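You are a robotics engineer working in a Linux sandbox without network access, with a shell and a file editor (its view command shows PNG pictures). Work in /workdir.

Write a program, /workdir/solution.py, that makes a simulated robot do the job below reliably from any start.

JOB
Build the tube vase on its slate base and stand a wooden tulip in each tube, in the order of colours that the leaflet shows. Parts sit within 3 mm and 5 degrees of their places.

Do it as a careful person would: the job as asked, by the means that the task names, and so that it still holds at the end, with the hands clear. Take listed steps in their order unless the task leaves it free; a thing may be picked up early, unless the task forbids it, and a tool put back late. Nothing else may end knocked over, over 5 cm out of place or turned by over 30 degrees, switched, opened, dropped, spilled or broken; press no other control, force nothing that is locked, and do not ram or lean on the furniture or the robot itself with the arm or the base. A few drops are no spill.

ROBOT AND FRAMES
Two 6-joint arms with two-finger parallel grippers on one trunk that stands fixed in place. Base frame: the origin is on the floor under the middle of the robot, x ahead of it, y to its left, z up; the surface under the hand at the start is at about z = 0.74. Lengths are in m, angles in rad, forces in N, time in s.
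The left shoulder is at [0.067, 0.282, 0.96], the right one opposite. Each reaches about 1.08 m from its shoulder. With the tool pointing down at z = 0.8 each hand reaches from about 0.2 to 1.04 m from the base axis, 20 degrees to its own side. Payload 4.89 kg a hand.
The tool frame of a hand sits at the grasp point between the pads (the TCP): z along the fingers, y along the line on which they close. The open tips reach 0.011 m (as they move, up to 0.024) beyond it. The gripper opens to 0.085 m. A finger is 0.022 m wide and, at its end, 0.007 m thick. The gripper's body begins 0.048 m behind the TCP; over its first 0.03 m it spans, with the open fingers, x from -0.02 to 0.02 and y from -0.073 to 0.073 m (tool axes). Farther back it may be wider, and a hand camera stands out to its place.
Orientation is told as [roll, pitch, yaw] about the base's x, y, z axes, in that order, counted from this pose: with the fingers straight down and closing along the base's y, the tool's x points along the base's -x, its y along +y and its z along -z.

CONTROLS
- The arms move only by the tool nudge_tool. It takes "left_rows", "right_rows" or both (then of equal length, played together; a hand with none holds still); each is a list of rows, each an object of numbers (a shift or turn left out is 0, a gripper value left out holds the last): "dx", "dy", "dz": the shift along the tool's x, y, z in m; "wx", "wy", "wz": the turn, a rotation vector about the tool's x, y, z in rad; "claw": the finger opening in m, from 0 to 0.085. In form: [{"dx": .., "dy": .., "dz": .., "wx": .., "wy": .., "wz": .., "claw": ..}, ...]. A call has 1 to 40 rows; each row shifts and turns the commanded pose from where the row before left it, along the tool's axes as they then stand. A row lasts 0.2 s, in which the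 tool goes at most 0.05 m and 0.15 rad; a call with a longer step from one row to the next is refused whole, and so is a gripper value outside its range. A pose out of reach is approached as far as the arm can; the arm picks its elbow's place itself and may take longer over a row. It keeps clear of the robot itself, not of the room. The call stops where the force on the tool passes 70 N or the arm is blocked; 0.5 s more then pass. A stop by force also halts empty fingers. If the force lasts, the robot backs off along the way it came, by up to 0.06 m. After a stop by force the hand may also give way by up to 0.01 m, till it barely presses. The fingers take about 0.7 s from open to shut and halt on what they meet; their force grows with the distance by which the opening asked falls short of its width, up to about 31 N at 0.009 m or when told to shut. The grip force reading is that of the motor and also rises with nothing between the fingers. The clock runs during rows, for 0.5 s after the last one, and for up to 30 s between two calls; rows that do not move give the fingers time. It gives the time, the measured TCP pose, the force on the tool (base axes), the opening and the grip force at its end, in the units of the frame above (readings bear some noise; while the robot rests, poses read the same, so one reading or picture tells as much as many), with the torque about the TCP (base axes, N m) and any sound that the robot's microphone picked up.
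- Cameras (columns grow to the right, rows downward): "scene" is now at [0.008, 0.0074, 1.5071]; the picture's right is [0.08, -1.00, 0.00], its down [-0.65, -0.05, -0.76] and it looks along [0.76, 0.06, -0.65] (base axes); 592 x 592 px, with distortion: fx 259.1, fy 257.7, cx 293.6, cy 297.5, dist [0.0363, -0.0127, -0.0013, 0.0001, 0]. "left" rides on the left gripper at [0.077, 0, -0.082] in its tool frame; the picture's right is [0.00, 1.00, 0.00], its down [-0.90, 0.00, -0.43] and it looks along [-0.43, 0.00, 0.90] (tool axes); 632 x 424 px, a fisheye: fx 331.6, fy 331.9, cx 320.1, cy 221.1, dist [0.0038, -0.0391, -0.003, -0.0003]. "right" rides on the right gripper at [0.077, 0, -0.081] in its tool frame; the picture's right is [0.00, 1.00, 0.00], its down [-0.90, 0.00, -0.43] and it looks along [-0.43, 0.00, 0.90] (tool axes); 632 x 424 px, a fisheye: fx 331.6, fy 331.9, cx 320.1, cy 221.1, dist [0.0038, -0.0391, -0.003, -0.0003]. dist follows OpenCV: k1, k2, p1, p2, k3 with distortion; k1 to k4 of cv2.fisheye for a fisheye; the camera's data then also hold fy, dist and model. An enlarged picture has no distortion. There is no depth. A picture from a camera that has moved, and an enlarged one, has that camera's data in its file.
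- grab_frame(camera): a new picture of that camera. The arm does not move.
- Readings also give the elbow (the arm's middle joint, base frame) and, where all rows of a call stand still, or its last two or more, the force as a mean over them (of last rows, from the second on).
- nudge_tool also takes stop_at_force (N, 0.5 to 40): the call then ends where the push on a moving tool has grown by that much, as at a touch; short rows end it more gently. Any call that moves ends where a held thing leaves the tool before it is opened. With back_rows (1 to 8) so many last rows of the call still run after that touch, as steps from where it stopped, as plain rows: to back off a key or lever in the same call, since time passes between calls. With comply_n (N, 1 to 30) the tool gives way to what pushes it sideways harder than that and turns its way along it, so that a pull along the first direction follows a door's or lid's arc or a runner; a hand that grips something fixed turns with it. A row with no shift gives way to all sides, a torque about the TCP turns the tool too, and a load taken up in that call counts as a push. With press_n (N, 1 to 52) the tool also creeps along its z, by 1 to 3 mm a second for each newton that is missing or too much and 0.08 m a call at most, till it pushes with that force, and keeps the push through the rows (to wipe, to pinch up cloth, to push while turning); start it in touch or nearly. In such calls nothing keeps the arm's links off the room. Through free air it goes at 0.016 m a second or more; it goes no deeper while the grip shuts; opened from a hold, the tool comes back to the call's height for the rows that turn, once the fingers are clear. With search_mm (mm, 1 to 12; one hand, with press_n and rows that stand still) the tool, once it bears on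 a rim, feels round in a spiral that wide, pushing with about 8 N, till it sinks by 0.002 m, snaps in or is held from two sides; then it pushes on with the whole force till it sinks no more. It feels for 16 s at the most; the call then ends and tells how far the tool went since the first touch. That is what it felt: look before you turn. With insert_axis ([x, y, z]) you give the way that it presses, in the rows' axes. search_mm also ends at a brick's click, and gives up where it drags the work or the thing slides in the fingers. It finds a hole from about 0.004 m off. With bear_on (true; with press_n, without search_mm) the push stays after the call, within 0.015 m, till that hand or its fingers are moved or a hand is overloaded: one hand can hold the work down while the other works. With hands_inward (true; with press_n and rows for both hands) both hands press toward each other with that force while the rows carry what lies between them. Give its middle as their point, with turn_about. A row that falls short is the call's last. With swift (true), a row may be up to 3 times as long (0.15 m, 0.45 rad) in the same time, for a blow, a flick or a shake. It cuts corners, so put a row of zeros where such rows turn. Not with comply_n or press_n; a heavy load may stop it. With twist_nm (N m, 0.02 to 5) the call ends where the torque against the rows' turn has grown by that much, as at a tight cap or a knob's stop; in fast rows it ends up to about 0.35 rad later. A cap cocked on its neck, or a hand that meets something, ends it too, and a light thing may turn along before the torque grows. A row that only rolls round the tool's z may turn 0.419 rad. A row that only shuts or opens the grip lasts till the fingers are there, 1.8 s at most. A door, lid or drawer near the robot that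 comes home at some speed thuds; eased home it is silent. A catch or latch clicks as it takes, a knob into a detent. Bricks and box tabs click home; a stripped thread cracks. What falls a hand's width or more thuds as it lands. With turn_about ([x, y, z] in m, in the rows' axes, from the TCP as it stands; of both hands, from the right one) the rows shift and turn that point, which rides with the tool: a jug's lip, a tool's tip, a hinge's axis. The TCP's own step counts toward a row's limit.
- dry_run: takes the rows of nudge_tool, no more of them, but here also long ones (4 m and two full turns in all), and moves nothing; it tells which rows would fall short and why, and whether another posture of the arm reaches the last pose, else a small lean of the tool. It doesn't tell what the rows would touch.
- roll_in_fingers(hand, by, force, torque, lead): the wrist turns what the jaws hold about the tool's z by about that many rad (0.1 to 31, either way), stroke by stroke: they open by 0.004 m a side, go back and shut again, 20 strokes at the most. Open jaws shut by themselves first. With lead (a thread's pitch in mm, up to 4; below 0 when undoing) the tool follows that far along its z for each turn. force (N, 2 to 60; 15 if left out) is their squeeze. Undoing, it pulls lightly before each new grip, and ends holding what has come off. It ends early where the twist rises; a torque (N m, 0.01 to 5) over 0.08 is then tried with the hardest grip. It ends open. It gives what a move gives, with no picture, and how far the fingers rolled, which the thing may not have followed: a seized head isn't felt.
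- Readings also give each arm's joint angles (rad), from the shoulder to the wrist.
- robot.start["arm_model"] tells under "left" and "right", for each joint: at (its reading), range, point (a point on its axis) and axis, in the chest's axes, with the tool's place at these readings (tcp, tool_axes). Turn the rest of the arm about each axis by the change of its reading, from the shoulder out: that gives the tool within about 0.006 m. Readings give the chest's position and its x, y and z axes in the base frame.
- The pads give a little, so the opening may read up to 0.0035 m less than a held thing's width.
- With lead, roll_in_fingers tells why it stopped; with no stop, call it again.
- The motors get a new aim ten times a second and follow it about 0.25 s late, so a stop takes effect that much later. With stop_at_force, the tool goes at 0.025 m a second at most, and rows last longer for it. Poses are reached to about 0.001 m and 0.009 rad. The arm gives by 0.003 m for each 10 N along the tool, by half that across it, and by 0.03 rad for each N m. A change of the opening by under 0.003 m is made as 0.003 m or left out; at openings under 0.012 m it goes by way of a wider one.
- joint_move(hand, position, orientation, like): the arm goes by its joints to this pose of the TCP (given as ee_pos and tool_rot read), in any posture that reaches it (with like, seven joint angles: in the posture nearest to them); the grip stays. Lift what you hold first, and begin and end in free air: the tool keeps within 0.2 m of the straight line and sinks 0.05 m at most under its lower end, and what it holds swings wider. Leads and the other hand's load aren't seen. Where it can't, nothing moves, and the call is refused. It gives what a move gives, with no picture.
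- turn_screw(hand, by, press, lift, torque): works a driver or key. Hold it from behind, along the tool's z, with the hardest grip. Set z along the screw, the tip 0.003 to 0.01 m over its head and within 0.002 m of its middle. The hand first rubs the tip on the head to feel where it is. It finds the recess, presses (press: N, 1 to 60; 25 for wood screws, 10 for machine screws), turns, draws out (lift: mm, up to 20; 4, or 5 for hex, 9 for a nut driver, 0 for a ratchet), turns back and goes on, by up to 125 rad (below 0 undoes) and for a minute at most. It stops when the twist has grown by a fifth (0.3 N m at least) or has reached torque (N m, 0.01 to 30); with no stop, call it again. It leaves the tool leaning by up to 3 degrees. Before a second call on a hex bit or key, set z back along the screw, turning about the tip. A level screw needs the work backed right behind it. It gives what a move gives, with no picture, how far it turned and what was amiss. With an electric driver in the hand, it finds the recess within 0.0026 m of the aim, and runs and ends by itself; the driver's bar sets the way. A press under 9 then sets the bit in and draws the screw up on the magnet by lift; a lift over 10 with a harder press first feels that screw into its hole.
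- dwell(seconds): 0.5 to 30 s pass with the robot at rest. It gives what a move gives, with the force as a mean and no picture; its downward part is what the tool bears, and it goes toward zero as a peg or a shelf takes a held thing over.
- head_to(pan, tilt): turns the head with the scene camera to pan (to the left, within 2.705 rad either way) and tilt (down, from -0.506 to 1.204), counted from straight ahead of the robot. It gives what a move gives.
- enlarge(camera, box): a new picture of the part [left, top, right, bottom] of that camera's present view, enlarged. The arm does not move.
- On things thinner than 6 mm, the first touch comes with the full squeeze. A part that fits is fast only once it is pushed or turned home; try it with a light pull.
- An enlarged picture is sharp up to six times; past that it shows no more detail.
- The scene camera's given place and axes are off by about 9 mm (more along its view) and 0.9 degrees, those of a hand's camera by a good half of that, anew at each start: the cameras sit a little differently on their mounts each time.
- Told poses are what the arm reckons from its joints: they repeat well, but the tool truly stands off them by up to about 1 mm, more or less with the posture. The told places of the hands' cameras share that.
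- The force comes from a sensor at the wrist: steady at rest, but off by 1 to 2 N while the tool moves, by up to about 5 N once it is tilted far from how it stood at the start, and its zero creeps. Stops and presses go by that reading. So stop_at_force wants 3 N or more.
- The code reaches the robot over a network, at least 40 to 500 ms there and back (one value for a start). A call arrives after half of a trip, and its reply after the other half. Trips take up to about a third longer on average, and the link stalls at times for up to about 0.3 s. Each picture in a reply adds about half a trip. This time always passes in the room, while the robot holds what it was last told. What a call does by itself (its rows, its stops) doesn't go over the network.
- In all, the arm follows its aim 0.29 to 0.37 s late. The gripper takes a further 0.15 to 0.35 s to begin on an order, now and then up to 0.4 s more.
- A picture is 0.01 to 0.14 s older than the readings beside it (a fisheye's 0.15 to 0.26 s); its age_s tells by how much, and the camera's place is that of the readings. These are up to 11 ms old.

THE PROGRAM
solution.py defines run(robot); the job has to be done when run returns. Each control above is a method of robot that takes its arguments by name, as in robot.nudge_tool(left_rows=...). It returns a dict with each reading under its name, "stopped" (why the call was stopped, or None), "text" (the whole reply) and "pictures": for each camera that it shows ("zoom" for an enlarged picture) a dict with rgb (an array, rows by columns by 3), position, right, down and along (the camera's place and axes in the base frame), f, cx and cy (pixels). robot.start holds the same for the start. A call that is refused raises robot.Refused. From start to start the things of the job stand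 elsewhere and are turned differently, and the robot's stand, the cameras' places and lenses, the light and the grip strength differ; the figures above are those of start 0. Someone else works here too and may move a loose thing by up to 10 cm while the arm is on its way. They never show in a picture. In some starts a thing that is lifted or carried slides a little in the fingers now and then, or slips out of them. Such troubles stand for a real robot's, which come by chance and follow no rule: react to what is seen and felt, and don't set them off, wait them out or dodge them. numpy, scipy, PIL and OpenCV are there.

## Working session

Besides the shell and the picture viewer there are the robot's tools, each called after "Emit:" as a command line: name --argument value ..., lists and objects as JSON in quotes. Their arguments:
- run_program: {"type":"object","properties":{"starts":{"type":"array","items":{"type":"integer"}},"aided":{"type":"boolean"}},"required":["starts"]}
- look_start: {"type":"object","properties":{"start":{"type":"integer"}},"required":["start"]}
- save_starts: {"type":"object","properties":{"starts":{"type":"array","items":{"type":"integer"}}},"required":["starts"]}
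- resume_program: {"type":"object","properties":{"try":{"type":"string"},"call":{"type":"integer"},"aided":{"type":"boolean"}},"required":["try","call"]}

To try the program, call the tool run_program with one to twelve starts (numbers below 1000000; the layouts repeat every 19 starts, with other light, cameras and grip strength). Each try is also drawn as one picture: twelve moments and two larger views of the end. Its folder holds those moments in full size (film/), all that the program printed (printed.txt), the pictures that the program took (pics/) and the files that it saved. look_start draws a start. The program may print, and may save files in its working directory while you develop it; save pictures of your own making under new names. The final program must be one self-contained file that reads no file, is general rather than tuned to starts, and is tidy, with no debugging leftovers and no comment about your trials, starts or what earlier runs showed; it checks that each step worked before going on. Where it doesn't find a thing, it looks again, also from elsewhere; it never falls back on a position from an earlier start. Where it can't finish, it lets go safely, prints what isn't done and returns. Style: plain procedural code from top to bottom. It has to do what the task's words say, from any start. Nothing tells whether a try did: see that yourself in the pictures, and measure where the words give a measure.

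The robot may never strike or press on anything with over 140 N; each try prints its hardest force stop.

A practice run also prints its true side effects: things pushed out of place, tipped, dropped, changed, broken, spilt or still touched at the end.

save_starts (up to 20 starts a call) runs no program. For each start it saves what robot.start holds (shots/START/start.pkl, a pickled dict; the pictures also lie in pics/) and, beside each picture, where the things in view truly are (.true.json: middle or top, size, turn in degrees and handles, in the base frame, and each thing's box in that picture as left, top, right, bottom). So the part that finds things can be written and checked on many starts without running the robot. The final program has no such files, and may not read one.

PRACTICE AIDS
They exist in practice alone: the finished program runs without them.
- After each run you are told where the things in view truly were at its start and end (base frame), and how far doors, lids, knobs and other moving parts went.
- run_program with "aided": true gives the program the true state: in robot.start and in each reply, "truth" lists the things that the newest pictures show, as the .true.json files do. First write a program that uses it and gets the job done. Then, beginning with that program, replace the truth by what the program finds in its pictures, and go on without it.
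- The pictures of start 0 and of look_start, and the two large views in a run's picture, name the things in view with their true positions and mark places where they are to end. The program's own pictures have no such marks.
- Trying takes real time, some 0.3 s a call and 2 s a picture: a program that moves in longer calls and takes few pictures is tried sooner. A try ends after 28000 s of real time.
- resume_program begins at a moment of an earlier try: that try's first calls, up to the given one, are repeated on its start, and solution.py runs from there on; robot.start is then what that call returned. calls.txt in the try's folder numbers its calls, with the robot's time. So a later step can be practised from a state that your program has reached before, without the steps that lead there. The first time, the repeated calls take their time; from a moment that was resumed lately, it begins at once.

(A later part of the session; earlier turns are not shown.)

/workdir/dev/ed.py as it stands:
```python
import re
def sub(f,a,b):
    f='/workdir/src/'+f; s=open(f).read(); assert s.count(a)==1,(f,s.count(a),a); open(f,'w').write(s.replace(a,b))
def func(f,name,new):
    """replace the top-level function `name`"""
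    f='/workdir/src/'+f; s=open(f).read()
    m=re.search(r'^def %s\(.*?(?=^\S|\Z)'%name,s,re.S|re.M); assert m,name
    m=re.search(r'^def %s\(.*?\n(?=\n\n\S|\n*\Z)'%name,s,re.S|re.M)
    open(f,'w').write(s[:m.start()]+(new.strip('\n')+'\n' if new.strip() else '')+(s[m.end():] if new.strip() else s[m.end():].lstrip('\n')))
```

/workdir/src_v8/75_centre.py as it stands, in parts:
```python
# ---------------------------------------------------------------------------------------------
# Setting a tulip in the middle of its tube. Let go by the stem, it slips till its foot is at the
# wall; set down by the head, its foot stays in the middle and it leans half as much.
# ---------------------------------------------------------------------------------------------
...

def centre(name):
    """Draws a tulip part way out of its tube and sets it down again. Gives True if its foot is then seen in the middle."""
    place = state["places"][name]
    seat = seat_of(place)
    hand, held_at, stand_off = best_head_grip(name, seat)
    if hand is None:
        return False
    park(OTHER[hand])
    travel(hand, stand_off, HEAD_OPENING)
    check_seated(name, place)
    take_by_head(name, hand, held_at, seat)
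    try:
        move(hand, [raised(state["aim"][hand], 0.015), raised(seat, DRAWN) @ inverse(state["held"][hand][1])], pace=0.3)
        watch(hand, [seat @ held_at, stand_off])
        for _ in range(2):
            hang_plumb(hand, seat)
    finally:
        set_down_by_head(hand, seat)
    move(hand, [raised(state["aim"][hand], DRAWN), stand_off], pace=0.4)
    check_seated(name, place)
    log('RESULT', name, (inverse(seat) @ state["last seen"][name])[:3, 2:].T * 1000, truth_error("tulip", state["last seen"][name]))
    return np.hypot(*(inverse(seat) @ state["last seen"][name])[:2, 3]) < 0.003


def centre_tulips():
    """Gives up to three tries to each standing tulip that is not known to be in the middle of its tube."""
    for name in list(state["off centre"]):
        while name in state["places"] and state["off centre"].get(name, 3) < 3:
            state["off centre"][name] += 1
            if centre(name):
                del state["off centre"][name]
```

```bash
sed -n 900,1290p /tmp/final.py
```

```text
def calibration_views(hand):
    """Pictures of the rails and the slate with the wrist turned and leant in different ways."""
    pictures, inward = [], -SIDE[hand] * np.pi / 2
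    for distance, heading, lean, spin in ((0.34, 0.0, 0.1, 0.0), (0.3, 0.0, 0.0, inward), (0.36, inward, 0.5, inward),
                                          (0.36, inward, 0.45, -inward), (0.3, 0.0, 0.0, -inward), (0.38, 0.0, 0.6, 0.0)):
        middle = np.mean([pose_of(name)[:3, 3] for name in ("slate", "narrow rail")], axis=0)
        if view(hand, middle, distance, heading, lean, spin):
            near = [name for name in FLAT[:3] if np.linalg.norm(pose_of(name)[:3, 3] - middle) < 0.2]
            pictures.append(photograph(hand, np.vstack([corners_of(name, pose_of(name), 0.015) for name in near])))
    return pictures


# ---------------------------------------------------------------------------------------------
# Finding the tubes, the uprights, the tulips and the order of the colours
# ---------------------------------------------------------------------------------------------

STANDING = np.array([0.01, 0.01, 0.0004, 0.002, 0.002, 0.1])
LYING = np.array([0.002, 0.01, 0.001, 0.0, 0.003, 0.1])


def patch(middle, depth, width, height):
    """The corners of a box that stands on `middle` and reaches this far ahead, aside and up."""
    return np.array([np.add(middle, (x, y, z)) for x in (-depth, depth) for y in (-width, width) for z in (0, height)])


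def glassiness(picture, poses, known):
    """For tubes in these poses: how much greener they are than their ground, and how much of them is in view."""
    tint = np.log((picture["image"][..., 1] + 12) / (picture["image"][..., 0] + 12))
    free = np.ones_like(tint)
    for pose in known:
        outline = to_pixels(picture, apply(pose, SHAPES["tube"]["edges"][:, :3] * (1.15, 1.15, 1)))
        cv2.fillConvexPoly(free, cv2.convexHull(np.clip(outline, -9999, 9999).astype(np.int32)), 0)
    axis = poses[:, None, :3, 3] + np.linspace(0.008, TUBE_LENGTH - 0.008, 10)[:, None] * poses[:, None, :3, 2]
    aside = np.cross(unit(axis - camera_pose(picture)[:3, 3]), poses[:, None, :3, 2])
    values = [sample(tint, to_pixels(picture, axis + offset * unit(aside))) for offset in (-0.018, -0.006, 0.006, 0.018)]
    contrast = np.minimum(values[1] - values[0], values[2] - values[3]) + 0.5 * (values[1] + values[2] - values[0] - values[3])
    pixels = to_pixels(picture, axis)
    seen = in_view(picture, pixels, 20) * sample(free, pixels) * np.minimum(1, (aside ** 2).sum(axis=2) / 0.35)
    return (np.clip(contrast / 0.2, -0.5, 1) * (np.abs(contrast) < 1) * seen).mean(axis=1), seen.mean(axis=1)


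def close_ups(kind, pose, cameras, margin=0.015):
    return [photograph(camera, corners_of(kind, pose, margin)) for camera in cameras]


def find_tubes(pictures, middle, radius, count, known=()):
    """Up to `count` poses of tubes that stand on the table round a place, other than the known ones."""
    offsets = np.arange(-radius, radius, 0.004)
    feet = np.array([shift(middle[0] + x, middle[1] + y, state["table"]) for x in offsets for y in offsets])
    found, cover, cameras = [], all_but(), sorted({picture["camera"] for picture in pictures})
    for _ in range(count + 8):
        scores, shares = np.sum([glassiness(picture, feet, [*known, *found]) for picture in pictures], axis=0)
        scores /= shares + 0.3
        guess, score = feet[scores.argmax()], scores.max()
        if score < 0.2 or len(found) == count:
            break
        closer = close_ups("tube", guess, cameras, 0.025)
        pose = search(closer, "tube", guess, guess, (0.016, 0.016, 0, 0, 0, 0), 0.001, cover)
        pose, share, _ = refine(closer, "tube", pose, pose, STANDING * (1, 1, 1, 1, 1, 0), cover)
        distinct = all(apart(pose, other) > 0.024 for other in [*known, *found])
        if share > 0.5 and distinct and is_there(closer, "tube", pose, cover, new=True):
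            found.append(shift(*pose[:2, 3], state["table"]))
        feet = feet[(scores > min(0.1, np.median(scores))) & (np.linalg.norm(feet[:, :3, 3] - guess[:3, 3], axis=1) > 0.02)]
    return found


def find_upright(pictures, name, guess, reach):
    """The pose of a standing upright near the guess, or None."""
    cover = all_but(name)
    pose = search(pictures, "upright", guess, guess, (reach, reach, 0, 0, 0, 0.1), 0.001, cover)
    pose, share, _ = refine(pictures, "upright", pose, pose, np.array([0.01, 0.01, 0.001, 0.01, 0.005, 0.05]), cover)
    return pose if share > 0.6 else None


def hue_of(colour):
    """A colour as a point in the colour wheel, with the camera's flattening of bright tones undone."""
    hue, saturation, _ = cv2.cvtColor(np.float32([[colour / (262 - colour)]]), cv2.COLOR_RGB2HSV)[0, 0]
    return saturation * np.array([np.cos(np.radians(hue)), np.sin(np.radians(hue))])


def flower_colour(pictures, pose):
    """The colour of a tulip's head where it is darkest, because sunlight washes the colours out."""
    points = apply(pose, np.vstack([ring(0, 0, z, radius)[:, :3] for z in np.arange(0.214, 0.234, 0.002) for radius in (0.006, 0.0115)]))
    colours = np.vstack([sample(picture["image"], to_pixels(picture, points)) for picture in pictures])
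    return np.median(colours[np.argsort(colours.sum(axis=1))[:len(colours) // 4]], axis=0)


def lying(foot, heading):
    """The pose of a round part that lies level, with its x upward."""
    return shift(*foot) @ turn(z=heading) @ turn(y=np.pi / 2) @ turn(z=np.pi)


def find_tulips(pictures, middle, radius, height):
    """The poses of the tulips that lie at this height round a place."""
    views = [top_view(picture, middle, height, radius, 0.002) for picture in pictures]
    green, points = np.mean([greenness(image) * inside for image, inside, _ in views], axis=0).astype(np.float32), views[0][2]
    centre, tracks = (len(green) - 1) / 2, []
    for heading in np.arange(-90, 90, 1.5):
        to_image = cv2.getRotationMatrix2D((centre, centre), heading, 1)
        ridge = cv2.blur(cv2.warpAffine(green, to_image, green.shape, flags=cv2.INTER_LINEAR | cv2.WARP_INVERSE_MAP), (3, 80))
        ridge -= np.maximum(np.roll(ridge, 6, axis=1), np.roll(ridge, -6, axis=1))
        tracks.append(cv2.warpAffine(ridge, to_image, green.shape))
    headings, scores = np.radians(np.argmax(tracks, axis=0) * 1.5 - 90), np.max(tracks, axis=0)
    found = []
    while scores.max() > 0.4:
        at = np.unravel_index(scores.argmax(), scores.shape)
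        way = np.array([np.cos(headings[at]), np.sin(headings[at]), 0])
        scores[(np.abs((points - points[at]) @ np.cross((0, 0, 1), way)) < 0.02) & (np.abs((points - points[at]) @ way) < 0.2)] = 0
        track = points[at] + np.arange(-0.2, 0.2, 0.001)[:, None] * way
        profile = sum(greenness(sample(picture["image"], to_pixels(picture, track))) for picture in pictures)
        pivot = shift(*track[np.convolve(profile, np.ones(200), "same").argmax()]) @ turn(z=headings[at])
        fits = []
        for guess in (pivot @ lying((-0.1, 0, 0), 0), pivot @ lying((0.1, 0, 0), np.pi)):
            pose = search(pictures, "tulip", guess, pivot, (0.01, 0.005, 0, 0, 0, 0.05), 0.001)
            fits.append(refine(pictures, "tulip", pose, pivot, LYING, reaches=(0.0013, 0.001, 0.001)))
        matches = [sum(likeness(picture, "tulip", fit[0], fit[0][None], 0.001)[0] for picture in pictures) for fit in fits]
        pose, share, _ = fits[np.argmax(matches)]
        if share > 0.3 and is_there(pictures, "tulip", pose, ()):
            found.append(pose)
    return found


def find_leaflet(picture, middle):
    guess = shift(*middle)
    pose = search([picture], "leaflet", guess, guess, (0.1, 0.14, 0, 0, 0, 0.14), 0.003)
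    slack = np.array([0.02, 0.02, 0.002, 0.005, 0.02, 0.1])
    pose, share, _ = refine([picture], "leaflet", pose, pose, slack, reaches=(0.006, 0.003, 0.002, 0.001))
    return pose if share > 0.25 else None


def read_strip(camera, leaflet):
    """The colours of the five flowers in the leaflet's view from above, from left to right. None if unclear."""
    picture = photograph(camera, apply(leaflet, around(on_leaflet(*STRIP), 0.075)))
    pose, share, _ = refine([picture], "leaflet", leaflet, leaflet, np.array([0.005, 0.005, 0.005, 0.003, 0.003, 0.003]))
    colours = []
    for place in range(-2, 3):
        dot = [on_leaflet(STRIP[0] + place * DOT_PITCH + a, STRIP[1] + b) for a, b in ring(0, 0, 0, 0.002, 12)[:, :2]]
        colours.append(np.median(sample(picture["image"], to_pixels(picture, apply(pose, dot))), axis=0))
    return colours if share > 0.6 else None


# ---------------------------------------------------------------------------------------------
# Seeking a part that has been moved or has fallen
# ---------------------------------------------------------------------------------------------

SLENDER = ("upright", "tube", "tulip")      # the parts that are long along their own z


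# What pictures show at the least of a thing that is really there: the agreement of the edges at its low end,
# along its middle and at its high end, and its tint. Any one set will do; glare can take a tube's tint away.
EVIDENCE = {"slate": [(0.07, 0.07, 0.07)], "vase": [(0.05, 0.04, 0.05), (None, 0.15, 0.15), (0.15, 0.15, None)],
            "upright": [(0.06, 0.13, 0.03)], "wide rail": [(0.12, 0.12, 0.12)], "narrow rail": [(0.12, 0.12, 0.12)],
            "tube": [(0.02, 0.025, 0.02, 0.14), (0.05, 0.1, 0.1, None)],
            "tulip": [(-0.1, 0.06, 0.04, 0.16), (-0.1, 0.02, 0.15, 0.6)]}


def long_axis(kind):
    return 2 if kind in SLENDER else 1


def tints_of(picture, kind, pose, cover):
    """How green a tube, or a tulip's stem, looks in this pose, at as many places as are in view."""
    if kind == "tulip":
        return list(stem_tints(picture, pose, pose[None], cover, 0.003)[0])
    score, share = glassiness(picture, pose[None], [])
    return [score[0] / max(share[0], 0.1)] * int(20 * share[0])


def is_there(pictures, kind, pose, cover, new=False):
    """True if the pictures show a thing in this pose. Its ends count for themselves, as the rest looks the same if it shifts.
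    A tube that is new at this place needs more proof, because any long straight edge looks a little like one."""
    ends, found = corners_of(kind, np.eye(4))[:, long_axis(kind)], [[], [], [], []]
    for picture in pictures:
        points, directions = visible_edges(picture, kind, pose, cover)
        if len(points) >= 10:
            sections = np.digitize((apply(inverse(pose), points)[:, long_axis(kind)] - ends.min()) / np.ptp(ends), (0.18, 0.8))
            for section, value in zip(sections, agreement(picture, points, directions, np.eye(4)[None], 0.001)[0]):
                found[section].append(value)
        if kind in ("tube", "tulip"):
            found[3] += tints_of(picture, kind, pose, cover)
    margins = [[np.mean(values) - least for values, least in zip(found, needs) if least is not None and len(values) >= 15]
               for needs in EVIDENCE[kind]]
    return any(min(some, default=0) > (0.035 if new and kind == "tube" else 0.0) for some in margins)


def middle_of(kind, pose):
    corners = corners_of(kind, np.eye(4))
    return apply(pose, (corners.min(axis=0) + corners.max(axis=0)) / 2)


def rests_of(kind, every=None):
    """The ways in which a part can rest on a level top, with its middle over the origin: all that look
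    different, or else one for every so many degrees."""
    standing, fallen = np.eye(4), turn(x=np.pi / 2)
    ways = {"upright": ((standing, 180, 8), (fallen, 360, 5)), "tube": ((standing, 1, 1), (fallen, 180, 5)),
            "tulip": ((turn(x=1.515), 360, 3),)}.get(kind, ((standing, 180, 2.5),))
    return [turn(z=np.radians(yaw - 90)) @ shift(*-middle_of(kind, axes)[:2], -corners_of(kind, axes)[:, 2].min()) @ axes
            for axes, span, step in ways for yaw in (np.arange(0, 360, every) if every else np.arange(0, span, step))]


def unexplained(picture):
    """A copy of the picture in which the edges of the known things do not count."""
    weight = np.ones(picture["image"].shape[:2], np.float32)
    for name in state["things"]:
        if pose_of(name) is not None and name != "rest":
            points, _ = visible_edges(picture, kind_of(name), pose_of(name), all_but(name))
            distances = np.linalg.norm(points - camera_pose(picture)[:3, 3], axis=1)
            for pixel, distance in zip(to_pixels(picture, points), distances):
                cv2.circle(weight, np.round(pixel).astype(int), int(np.ceil(0.0022 * picture["f"] / distance)), 0, -1)
    return {**{key: value for key, value in picture.items() if isinstance(key, str)}, "weight": weight}


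def resemblance(picture, kind, guess, poses, tolerance, cover=()):
    """The likeness of the edges, and for a tube also that of its tint."""
    scores = likeness(picture, kind, guess, poses, tolerance, cover)
    if kind == "tube":
        scores += 0.25 * glassiness(picture, poses, [pose_of(name) for name in TUBES if pose_of(name) is not None])[0]
    return scores


def best_of(kind, scored, count):
    """The best few of these (score, pose) pairs that are not nearly the same."""
    kept = []
    for _, pose in sorted(scored, key=lambda pair: -pair[0]):
        if all(np.linalg.norm(middle_of(kind, pose) - middle_of(kind, other)) > 0.015 or abs(pose[:3, 2] @ other[:3, 2]) < 0.95 for other in kept):
            kept.append(pose)
    return kept[:count]


def leads_in(picture, kind, place, radius):
    """The likeliest resting poses of a part round a place, going by this picture alone."""
    scored, bare = [], {**picture, "cover": []}
    for rest in rests_of(kind):
        guess = shift(*place) @ rest
        poses = poses_round(kind, guess, shift(*place), (radius, radius, 0, 0, 0, 0), 0.003)
        scores = resemblance(bare, kind, guess, poses, 0.003)
        scored.append((scores.max(), poses[scores.argmax()]))
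    return best_of(kind, scored, 3)


def fit_freely(pictures, kind, pose):
    """Fits a pose that may be a little off in any way. Gives how like the part it looks, and the pose."""
    cover, pivot = all_but(), pose @ shift(*middle_of(kind, np.eye(4)))
    spin = 0.0 if "profile" in SHAPES[kind] else 1.0
    ranges = (0.003, 0.003, 0.005, 0.04, 0.04, 0.2 * spin) if kind in SLENDER else (0.003, 0.005, 0.003, 0.02, 0.1, 0.02)
    pose = search(pictures, kind, pose, pivot, ranges, 0.0015, cover)
    pose, _, _ = refine(pictures, kind, pose, pivot, np.array([0.005, 0.005, 0.005, 0.05, 0.05, 0.1 * spin]), cover)
    return np.mean([resemblance(picture, kind, pose, pose[None], 0.001, cover)[0] for picture in pictures]), pose


def follow_lead(pictures, eye, kind, lead):
    """Settles a lead by all pictures: the part may lie higher, and lean, in ways that look the same from that eye."""
    ray = unit(eye - middle_of(kind, lead))
    lead, across = shift(*0.02 * ray) @ lead, unit(np.cross(ray, lead[:3, long_axis(kind)]))
    pivot = shift(*middle_of(kind, lead))
    pivot[:3, :3] = np.c_[np.cross(across, ray), across, ray]
    ranges = (0.011, 0.005, 0.045, 0.0 if "profile" in SHAPES[kind] else 0.2, 0.6 if kind in SLENDER else 0.25, 0.05)
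    return fit_freely(pictures, kind, search(pictures, kind, lead, pivot, ranges, 0.003, all_but()))


def follow_drop(pictures, kind, last):
    """Looks for a part that has come nearly straight down from where it was last."""
    drop = max(0.0, corners_of(kind, last)[:, 2].min() - state["table"])
    guess = shift(z=-drop / 2) @ last
    ranges = (0.01, 0.01, drop / 2 + 0.005, 0.15, 0.15, 0.0)
    return fit_freely(pictures, kind, search(pictures, kind, guess, shift(*middle_of(kind, guess)), ranges, 0.003, all_but()))


def free_hand_for(place):
    """The empty hand whose shoulder is nearer to a place."""
    return min(HANDS, key=lambda hand: (state["held"][hand] is not None, np.linalg.norm(state["shoulder"][hand] - place)))


def turned_over(kind, pose):
    middle = middle_of(kind, np.eye(4))
    return pose @ shift(*middle) @ turn(x=np.pi) @ shift(*-middle)


def examine(kind, pose, last):
    """Looks at a supposed part from near by and from several sides. Gives its pose, or None if it is not there."""
    middle, hand = middle_of(kind, pose), free_hand_for(pose[:3, 3])
    pictures = close_ups(kind, pose, ("scene", OTHER[hand]), 0.025)
    for lean in (0.1, 0.55):
        view(hand, middle, 0.28, -SIDE[hand] * np.pi / 2, lean)
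        pictures += close_ups(kind, pose, [hand], 0.025)
    park(hand)
    score, pose = fit_freely([unexplained(picture) for picture in pictures], kind, pose)
    if kind == "tube" and pose[2, 2] < 0.7:
        ends = [fit_freely(pictures[2:], kind, end) for end in (pose, turned_over(kind, pose))]
        pose = max(ends, key=lambda end: end[0] - 0.2 * apart(end[1], last))[1]
    pose, _, _ = refine(pictures, kind, pose, pose, np.array([0.001, 0.001, 0.001, 0.005, 0.005, 0.005]), all_but())
    sunken = (apply(pose, part_balls(kind)[:, :3])[:, 2] - part_balls(kind)[:, 3]).min() < state["table"] - 0.008
    return pose if score > 0.1 and not sunken and is_there(pictures, kind, pose, all_but(), new=True) else None


def seek(kind, last):
    """The pose of a lost part, sought round where it was last and then farther off. None if it is nowhere."""
    for ahead, aside in ((0, 0), (0, 0), (-1, 0), (1, 0), (0, -1), (0, 1), (-1, -1), (-1, 1), (1, -1), (1, 1)):
        x, y, _ = middle_of(kind, last) + (0.2 * ahead, 0.26 * aside, 0)
        place = np.array([np.clip(x, 0.6, 1.0), np.clip(y, -0.55, 0.42), state["table"] + 0.01])
        hand, region = free_hand_for(place), patch(place, 0.2, 0.2, 0.1)
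        pictures = [photograph(camera, region) for camera in ("scene", OTHER[hand])]
        view(hand, place, 0.42, lean=0.2)
        pictures = [unexplained(picture) for picture in (*pictures, photograph(hand, region))]
        park(hand)
        scored = [follow_drop(pictures, kind, last)]
        scored += [follow_lead(pictures, camera_pose(picture)[:3, 3], kind, lead)
                   for picture in pictures for lead in leads_in(picture, kind, place, 0.16)]
        for pose in best_of(kind, [pair for pair in scored if pair[0] > 0.12], 2):
            pose = examine(kind, pose, last)
            if pose is not None:
                return pose
    return None


# ---------------------------------------------------------------------------------------------
# Taking stock
# ---------------------------------------------------------------------------------------------

UPRIGHTS = ("first upright", "second upright")
TUBES = tuple(f"tube {number}" for number in range(1, 6))
TULIPS = tuple(f"tulip {number}" for number in range(1, 6))


def set_slate(pose):
    """Notes where the slate is, and with it all that has been built on it."""
    note("slate", "slate", pose)
    for name, place in state["places"].items():
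        note(name, kind_of(name), pose @ place)
    built = [(kind_of(name), place) for name, place in state["places"].items() if kind_of(name) not in ("tube", "tulip")]
    built.append(("slate", np.eye(4)))
    SHAPES["vase"] = {
        "edges": np.vstack([np.c_[apply(place, SHAPES[kind]["edges"][:, :3]), SHAPES[kind]["edges"][:, 3:] @ place[:3, :3].T]
                            for kind, place in built]),
        "boxes": np.vstack([SHAPES[kind]["boxes"] + np.r_[place[:3, 3], 0, 0, 0, 0] for kind, place in built])}


def set_backdrop():
    """Keeps the arms out of the space behind the farthest part, where other things stand and overhang."""
    tubes = [corners_of("tube", pose_of(name))[:, 0].max() for name in TUBES if pose_of(name) is not None]
    state["far bound"] = max(state["far bound"], pose_of("slate")[0, 3] + 0.13, *tubes)
    state["backdrop"] = [(shift(state["far bound"] + room + 0.2, -0.3, state["table"] + height), np.array([0.2, 0.8, half]), 0)
                         for room, height, half in ((0.028, 0.12, 0.12), (0.0, 0.285, 0.045))]


def level_frame(pose, height):
    """A level frame at this height along a part's z, with its x along the part if that lies."""
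    lies = abs(pose[2, 2]) < 0.5
    return shift(*apply(pose, (0, 0, height))) @ turn(z=np.arctan2(pose[1, 2], pose[0, 2]) if lies else yaw_of(pose))


def spot(cameras, name, reach):
    """Looks at a thing from where these cameras are. True if it is within `reach` of where it was thought to be."""
    kind, guess = "vase" if name == "slate" else kind_of(name), pose_of(name)
    cover = all_but(name, *state["places"]) if kind == "vase" else all_but(name)
    pictures = close_ups(kind, guess, cameras, reach + 0.005)
    pivot = level_frame(guess, 0.1 if kind == "tulip" else 0.0)
    turning = 0.0 if kind == "tube" and guess[2, 2] > 0.7 else 1.0
    pose = search(pictures, kind, guess, pivot, (reach, reach, 0, 0, 0, turning * 4 * reach), 0.001, cover)
    pose, _, _ = refine(pictures, kind, pose, pivot, np.array([0.005, 0.005, 0.0001, 0.0002, 0.0002, 0.05 * turning]), cover)
    if not (is_there(pictures, kind, pose, cover) or kind == "vase" and is_there(pictures, name, pose, all_but(name))):
        return False
    if kind == "vase":
        set_slate(pose)
    else:
        note(name, kind, pose)
    return True


def find_again(name):
    """Seeks a thing whose place is not known, with the hands high enough to pass over it."""
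    kind = "vase" if name == "slate" else kind_of(name)
    state["keep over"] = 0.28 if kind == "vase" else 0.16
    pose = seek(kind, state["last seen"][name])
    state["keep over"] = 0.0
    if pose is None:
        raise Impasse(f"the {name} cannot be found")
    if kind == "vase":
        set_slate(shift(*pose[:2, 3], state["table"]) @ turn(z=(yaw_of(pose) + np.pi / 2) % np.pi - np.pi / 2))
    else:
        note(name, kind, pose)
    if kind == "tulip":
        state["colours"][name] = flower_colour(close_ups(kind, pose, ("scene", "left")), pose)


def find_lost():
    for name in state["things"]:
        if pose_of(name) is None:
            find_again(name)
```

```bash
sed -n 1290,1625p /tmp/final.py
```

```text
def check_vase():
    """Looks whether the vase still stands where it did, and finds it again if not."""
    if pose_of("slate") is not None and not spot(CAMERAS, "slate", 0.004):
        lose("slate", "slate", pose_of("slate"))
        for name in state["places"]:
            note(name, kind_of(name), None)
    if pose_of("slate") is None:
        find_again("slate")


def take_stock():
    """Looks whether each loose thing still is where it was, and finds those again that are not."""
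    for name in ("wide rail", "narrow rail", *UPRIGHTS, *TUBES, *TULIPS):
        if name not in state["places"] and pose_of(name) is not None and not spot(CAMERAS, name, 0.004):
            lose(name, kind_of(name), pose_of(name))
    find_lost()
    set_backdrop()


def calibrate_cameras():
    """Gives True if the pictures of each hand's camera agree with each other once it is calibrated."""
    slate, block = pose_of("slate")[:3, 3], pose_of("block")[:3, 3]
    pictures = [photograph("scene", patch(slate - (0.1, 0, 0), 0.2, 0.2, 0.03)),
                photograph("scene", patch((slate + block) / 2, 0.2, 0.33, 0.03))]
    for hand in HANDS:
        pictures += calibration_views(hand)
        park(hand)
        pictures.append(photograph(hand, np.vstack([corners_of(name, pose_of(name), 0.02) for name in FLAT])))
    for rough in (True, False, False):
        sightings = [sighting for picture in pictures for sighting in sightings_in(picture, rough)]
        agreed = calibrate(sightings)
    cameras = [sighting[0]["camera"] for good, sighting in zip(agreed, sightings) if good]
    return all(cameras.count(hand) >= 6 for hand in HANDS)


def survey_uprights():
    for name, (x, y) in zip(UPRIGHTS, BLOCK_SLOTS):
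        guess = pose_of("block") @ shift(x, y, BLOCK_HEIGHT)
        lose(name, "upright", guess)
        note(name, "upright", find_upright(close_ups("upright", guess, ("scene", "right")), name, guess, 0.006))


def survey_tubes():
    """Finds the tubes from the lookouts, and any that are missing with the right hand at other places."""
    middle, poses = pose_of("block")[:3, 3] + (0.02, 0.1, 0), []
    region = patch(middle, 0.28, 0.3, TUBE_LENGTH)
    for heading in (None, 0.0, 1.2, -0.6):
        if heading is not None:
            view("right", middle, 0.5, heading, 0.8, heading)
        poses += find_tubes([photograph(camera, region) for camera in CAMERAS], middle, 0.38, 5 - len(poses), poses)
        if len(poses) == 5:
            break
    park("right")
    for name, pose in itertools.zip_longest(TUBES, poses):
        lose(name, "tube", shift(*middle))
        note(name, "tube", pose)


def survey_tulips():
    """Finds the tulips and the rest on which they lie, if need be with the left hand right over them."""
    middle = pose_of("slate")[:3, 3] + (-0.08, 0.32, 0.029)
    for distance in (None, 0.4):
        if distance is not None:
            view("left", middle, distance)
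        pictures = [photograph(camera, patch(middle, 0.21, 0.21, 0.02)) for camera in ("scene", "left")]
        poses = find_tulips(pictures, middle, 0.27, middle[2])[:5]
        if len(poses) == 5:
            break
    park("left")
    if len(poses) < 3:
        raise Impasse("the tulips cannot be found")
    middle = np.mean([middle_of("tulip", pose) for pose in poses], axis=0)
    heading = np.median([np.arctan2(pose[1, 2], pose[0, 2]) for pose in poses])
    note("rest", "rest", shift(*middle[:2], state["table"]) @ turn(z=heading))
    state["left bound"] = max(state["left bound"], middle[1] + 0.26)
    for name, pose in itertools.zip_longest(TULIPS, poses):
        lose(name, "tulip", poses[0])
        if pose is not None:
            note(name, "tulip", pose)
            state["colours"][name] = flower_colour(pictures, pose)


def read_leaflet():
    """Finds the leaflet and reads the order of the colours, by the scene camera and else by a hand's."""
    foot = pose_of("slate")[:3, 3] + (0.13, 0.2, 0)
    for camera in CAMERAS:
        if camera != "scene":
            view(camera, foot + (0.06, 0, 0.12), 0.5, lean=0.9)
        leaflet = find_leaflet(photograph(camera, patch(foot + (0.06, 0, 0), 0.1, 0.3, 0.28)), foot)
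        state["wanted"] = None if leaflet is None else read_strip(camera, leaflet)
        if camera != "scene":
            park(camera)
        if state["wanted"] is not None:
            return note("leaflet", "leaflet", leaflet)
    raise Impasse("the order of the colours cannot be read from the leaflet")


def survey():
    for hand in HANDS:
        park(hand)
    turn_head(0.0, 0.65)
    for _ in range(3):
        state["things"].clear()
        find_flat_parts()
        if calibrate_cameras():
            break
    else:
        raise Impasse("the cameras' pictures do not agree with each other")
    set_slate(pose_of("slate"))
    state["near bound"] = min(corners_of(name, pose_of(name))[:, 0].min() for name in FLAT)
    read_leaflet()
    survey_uprights()
    survey_tubes()
    survey_tulips()
    find_lost()
    set_backdrop()
    state["keep over"] = 0.0


# ---------------------------------------------------------------------------------------------
# Choosing the hand and the grip
# ---------------------------------------------------------------------------------------------

CLEAR = 0.03        # the fingers come down on a part, and leave it, straight over this height
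CARRY = 0.045       # how far over its place a part is lifted, and how far over its opening it arrives

# For each kind of part: the room beside it for the open fingers, how far over its opening it is lined up,
# the push that seats it, in how many turns about its z it is the same, and the heights over its seat at
# which it enters an opening.
ROOM = {"upright": 0.009, "wide rail": 0.007, "narrow rail": 0.007, "tube": 0.008, "tulip": 0.009}
HOVER = {"upright": 0.008, "wide rail": 0.008, "narrow rail": 0.008, "tube": 0.008, "tulip": 0.018}
PUSH = {"upright": 14, "wide rail": 14, "narrow rail": 14, "tube": 8, "tulip": 4}
TURNS = {"upright": 2, "wide rail": 2, "narrow rail": 2, "tube": 24, "tulip": 24}
ENTRIES = {"upright": (TENON,), "wide rail": (UPRIGHT_TOP - LOWER_STEP, UPPER_STEP - LOWER_STEP),
           "narrow rail": (UPRIGHT_TOP - UPPER_STEP,), "tulip": (TUBE_LENGTH - TUBE_FLOOR,),
           "tube": tuple(step + SOCKET_DEPTH for step in (UPPER_STEP + RAIL_HEIGHT, LOWER_STEP + RAIL_HEIGHT, 0.0))}


def width_of(kind, held_at):
    """How wide a part is between the fingers."""
    if kind == "upright":
        return 0.012 if abs(held_at[1, 1]) > 0.7 else 0.038
    return {"wide rail": 0.056, "narrow rail": 0.042, "tube": 2 * TUBE_RADIUS, "tulip": 2 * STEM_RADIUS}[kind]


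def opening_for(kind, held_at, leaving=False):
    """How far the fingers open round a part; they leave a tulip widely, because it then leans on the rim of its tube."""
    return 0.045 if leaving and kind == "tulip" else width_of(kind, held_at) + 2 * ROOM[kind]


def grip(kind, lean, low, depth, along=0.0, spin=0.0):
    """The tool's pose in a part's frame: the pads reach down to `low`, and `depth` past the part's middle."""
    tips = turn(z=spin) @ shift(along, 0, low + depth * np.cos(lean) + 0.011 * abs(np.sin(lean))) @ turn(y=-lean) @ DOWN
    return tips @ shift(z=depth - finger_reach(width_of(kind, tips)))


def tip_grip(kind, lean, low):
    """A grip by the very tips, for a part that lies on the table."""
    past = {"upright": 0.004, "tube": 0.0095, "tulip": 0.006}[kind]
    return grip(kind, lean, low, (past - 0.011 * abs(np.cos(lean))) / abs(np.sin(lean)), spin=np.pi / 2 * (kind == "upright"))


def grips_of(kind, fallen):
    """The grips by which a kind of part can be brought to its seat, each with a price."""
    if fallen:
        low, best = {"upright": (0.06, 1.0), "tube": (TUBE_LENGTH - 0.021, 0.9), "tulip": (LEAF_FOOT - 0.025, 1.35)}[kind]
        return [(tip_grip(kind, side * lean, low), 0.5 * abs(lean - best) + 0.2 * (side < 0))
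                for lean in (0.9, 1.05, 1.2, 1.35, 1.5) for side in (1, -1)]
    if kind == "upright":
        return [(grip(kind, lean, low, 0.014), 0.3 * abs(lean - 0.5) + price)
                for lean in (-0.3, 0.0, 0.25, 0.5, 0.7, 0.9, 1.1) for low, price in ((0.064, 0.0), (0.078, 0.15))]
    if kind == "tube":
        return [(grip(kind, lean, TUBE_LENGTH - 0.021, 0.009), 0.5 * abs(lean - 0.7)) for lean in (0.0, 0.3, 0.5, 0.7, 0.9, 1.1)]
    if kind == "tulip":
        return [(grip(kind, lean, LEAF_FOOT - 0.025, 0.009), 0.5 * abs(lean - 1.3)) for lean in (1.05, 1.2, 1.35, 1.5)]
    return [(grip(kind, lean, 0.002, 0.005, along, np.pi / 2), abs(lean - 0.1) + 12 * abs(along))
            for lean in (-0.4, -0.2, 0.0, 0.2, 0.4, 0.6) for along in (0.0, -0.024, 0.024, -0.05, 0.05)]


def has_fallen(name):
    pose = pose_of(name)
    if kind_of(name) == "tulip":
        return apply(pose, (0, 0, 0.13))[2] < state["table"] + 0.024
    return kind_of(name) in SLENDER and pose[2, 2] < 0.7


def raised(pose, height):
    return shift(z=height) @ pose


def lowest_tip(kind, held_at):
    """How far down along a part the finger tips reach."""
    return apply(held_at, [(x, 0, finger_reach(width_of(kind, held_at))) for x in (-0.011, 0.011)])[:, 2].min()


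def last_height(kind, held_at):
    """How far over its seat a part is let go, because lower down the fingers would meet the rim of its opening."""
    return max(0.0, ENTRIES[kind][0] + 0.0025 - lowest_tip(kind, held_at)) if kind in ("tube", "tulip") else 0.0


def way_out(hand, tool, opening, boxes, rise):
    """The cost and the end of the best way for empty fingers from a grip: up by `rise`, then up or back."""
    balls, best = gripper_balls(opening), (np.inf, None)
    if crowding(hand, [tool], balls, boxes) < np.inf:
        for share in (0.0, 0.5, 1.0) if rise else (1.0,):
            end = shift(*0.08 * unit(np.array([0, 0, 1 - share]) - share * tool[:3, 2])) @ raised(tool, rise)
            cost = crowding(hand, way_through([tool, raised(tool, rise), end], 0.025), balls, boxes) + 0.1 * abs(share - 0.5)
            best = min(best, (cost, end), key=lambda way: way[0])
    return best


def awkwardness(hand, tool):
    """A small price for a wrist that is turned away from the way the arm comes."""
    outward = tool[:2, 3] - state["shoulder"][hand][:2]
    return 0.08 * (lean_and_spin(tool)[1] - np.arctan2(outward[1], outward[0])) ** 2


def best_pick(hand, name, held_at, boxes):
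    """The cost, the grip in the part's frame and the stand-off pose for taking a part by one of its like grips.
    A grip that has been tried before costs more."""
    kind, options = kind_of(name), [(np.inf, None, None)]
    for step in range(TURNS[kind]):
        turned = turn(z=2 * np.pi * step / TURNS[kind]) @ held_at
        tool = pose_of(name) @ turned
        if tool[2, 2] < -0.3:
            cost, stand_off = way_out(hand, tool, opening_for(kind, held_at), boxes, CLEAR)
            cost += sum(apart(tool, tried) < 0.012 and angle_between(tool, tried) < 0.2 for tried in state["tried"])
            options.append((cost + awkwardness(hand, tool) + 5 * tool[2, 1] ** 2, turned, stand_off))
    return min(options, key=lambda option: option[0])


def best_place(hand, kind, held_at, seat, boxes):
    """The cost, the turn of the part about its z and the way out, for setting it on its seat by this grip."""
    options = [(np.inf, None, None)]
    for step in range(TURNS[kind]):
        spin = turn(z=2 * np.pi * step / TURNS[kind])
        tool = seat @ spin @ held_at
        last = raised(tool, last_height(kind, held_at))
        way = way_through([last, raised(tool, ENTRIES[kind][0] + CARRY)], 0.025)
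        cost = crowding(hand, way, gripper_balls(width_of(kind, held_at)), boxes)
        if cost < np.inf:
            leaving, stand_off = way_out(hand, last, opening_for(kind, held_at, leaving=True), boxes, 0.0 if kind == "tulip" else CLEAR)
            options.append((cost + leaving / 2 + awkwardness(hand, tool), spin, stand_off))
    return min(options, key=lambda option: option[0])


def best_plan(names, seat):
    """The part of these, the hand, the grip and the stand-off pose that bring it to its seat with the most room."""
    best, least, kind = None, np.inf, kind_of(names[0])
    for fallen in {has_fallen(name) for name in names}:
        for hand, (held_at, price) in itertools.product(HANDS, grips_of(kind, fallen)):
            if price < least:
                price += best_place(hand, kind, held_at, seat, obstacles(names if len(names) == 1 else ()))[0]
            for name in names:
                if price < least and has_fallen(name) == fallen:
                    cost, turned, stand_off = best_pick(hand, name, held_at, obstacles([name]))
                    if price + cost < least:
                        best, least = (name, hand, turned, stand_off), price + cost
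    return best


def best_rescue(names):
    """A plan for merely getting hold of one of these parts, where none can go straight to its seat."""
    kind, options = kind_of(names[0]), [(np.inf, None)]
    lows = {"upright": (0.042, 0.066), "tube": (0.005, 0.03, 0.06, 0.09, 0.115), "tulip": (0.04, 0.08, 0.12)}.get(kind, ())
    for name, hand, low, slant, side in itertools.product(names, HANDS, lows, np.arange(-0.9, 1.0, 0.3), (1, -1)):
        cost, turned, stand_off = best_pick(hand, name, tip_grip(kind, side * (np.pi / 2 + slant), low), obstacles([name]))
        options.append((cost + 0.3 * abs(slant) + 3 * abs(low - np.mean(lows)), (name, hand, turned, stand_off)))
    return min(options, key=lambda option: option[0])[1]


def free_spots():
    """Places on the table where the kit lay, before the block and the slate, and on top of these two."""
    tops = [apply(pose_of(name), (0, 0, SHAPES[name]["height"])) for name in ("block", "slate")]
    return tops + [np.array([state["near bound"] + ahead, y, state["table"]]) for ahead in (0.03, 0.08, 0.13)
                   for y in np.arange(tops[0][1] - 0.05, tops[1][1] + 0.11, 0.05)]


def propped(pose, angle):
    """A lying tulip's pose with its head lifted by this angle, or its foot if the angle is below zero."""
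    end = shift(*apply(pose, (0, 0, HEAD_MIDDLE if angle < 0 else 0.0)))
    return end @ turn(*angle * unit(np.cross(pose[:3, 2], (0, 0, 1)))) @ inverse(end) @ pose


def swung_back(hand):
    """How the held tulip would lie in the fingers at the angle at which it was taken."""
    name, hold = state["held"][hand]
    origin, taken_at = state["taken from"][name]
    first, pinch = inverse(taken_at) @ origin, pinch_of(hand)
    return pinch @ turn(y=np.arctan2(first[0, 2], first[2, 2]) - np.arctan2(hold[0, 2], hold[2, 2])) @ inverse(pinch) @ hold


def way_down(hand, rest, angle, boxes, cost):
    """The cost, the part's pose, and the tool's poses at the first touch, at letting go and standing off, for resting
    the held part like this. A tulip that has swung in the fingers comes down at an angle; its lower end then levers it back."""
    name, hold = state["held"][hand]
    touch = last = propped(rest, angle) @ inverse(hold)
    if angle:
        last = raised(rest @ inverse(swung_back(hand)), 0.003)
        cost += abs(angle) + crowding(hand, way_through([touch, last]), gripper_balls(finger_gap(hand)), boxes)
    leaving, stand_off = way_out(hand, last, finger_gap(hand) + 2 * ROOM[kind_of(name)], boxes, CLEAR)
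    return cost + leaving, rest, touch, last, stand_off


def best_spot(hand, rest, angle, boxes):
    """The best way down for resting the held part like this on free ground."""
    name, hold = state["held"][hand]
    kind, load, best = kind_of(name), part_balls(kind_of(name)), (np.inf,)
    spins = [rest @ turn(z=2 * np.pi * step / TURNS[kind]) for step in range(TURNS[kind])]
    rest = min(spins, key=lambda pose: round((propped(pose, angle) @ inverse(hold))[2, 2], 3))
    for part in [shift(*place) @ rest for place in free_spots()]:
        tool = propped(part, angle) @ inverse(hold)
        if tool[2, 2] < -0.3 and corners_of(kind, part)[:, 0].min() > state["near bound"] - 0.005:
            cost = awkwardness(hand, tool) + 0.5 * (part[2, 2] < 0.7)
            cost += crowding(hand, [raised(tool, 0.008)], np.c_[apply(hold, load[:, :3]), load[:, 3]], boxes, room=0.03)
            if cost < best[0]:
                best = min(best, way_down(hand, part, angle, boxes, cost), key=lambda way: way[0])
    return best


def ways_to_rest(hand):
    """The ways down for the held part, the best first; where it came from is preferred."""
    name, boxes, ways = state["held"][hand][0], obstacles(), []
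    kind, (origin, taken_at) = kind_of(name), state["taken from"][name]
    for angle in (0.0, -0.15, 0.15, -0.3, 0.3, -0.45, 0.45, -0.6, 0.6, -0.75) if kind == "tulip" else (0.0,):
        ways += [way_down(hand, origin, angle, boxes, -3.0)] + [best_spot(hand, rest, angle, boxes) for rest in rests_of(kind, 30)]
    ways = sorted((way for way in ways if way[0] < np.inf), key=lambda way: way[0])
    return [way[1:] for way in ways[:12]] + [(origin, taken_at, taken_at, raised(taken_at, 0.08))]


# ---------------------------------------------------------------------------------------------
# Taking a part and fitting it
# ---------------------------------------------------------------------------------------------
```

```bash
cd /workdir/dev; cat > /tmp/e.py <<'EOF'
from ed import *
sub('75_centre.py', '''# Setting a tulip in the middle of its tube. Let go by the stem, it slips till its foot is at the
# wall; set down by the head, its foot stays in the middle and it leans half as much.''',
'''# Setting a tulip's foot in the middle of its tube. Held by the stem, a tulip cannot be lowered
# all the way, so it is taken once more, by the head.''')
sub('75_centre.py', 'def centre(name):', 'def centre_tulip(name):')
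sub('75_centre.py', 'if centre(name):', 'if centre_tulip(name):')
EOF
PYTHONPATH=. python /tmp/e.py; python strip.py ../solution.py; cp ../solution.py final_c.py; cd ..; rm -rf src_v8; cp -r src src_v8; grep -n "truth\|log(\|# dev\|pickle\|open(" solution.py; python -m pyflakes solution.py 2>&1 | head
```

```text
unused top: ['run']
state keys ['aim', 'backdrop', 'colours', 'correction', 'far bound', 'held', 'keep over', 'knocked', 'last seen', 'left bound', 'lens', 'mount', 'near bound', 'off centre', 'places', 'readings', 'robot', 'shoulder', 'table', 'taken from', 'things', 'tried', 'wanted']
2222 lines; longest 148
345:    return np.clip(np.log(green / np.maximum(red, blue)) / 0.25, 0, 1)
928:    tint = np.log((picture["image"][..., 1] + 12) / (picture["image"][..., 0] + 12))
python3.13: No module named pyflakes
```

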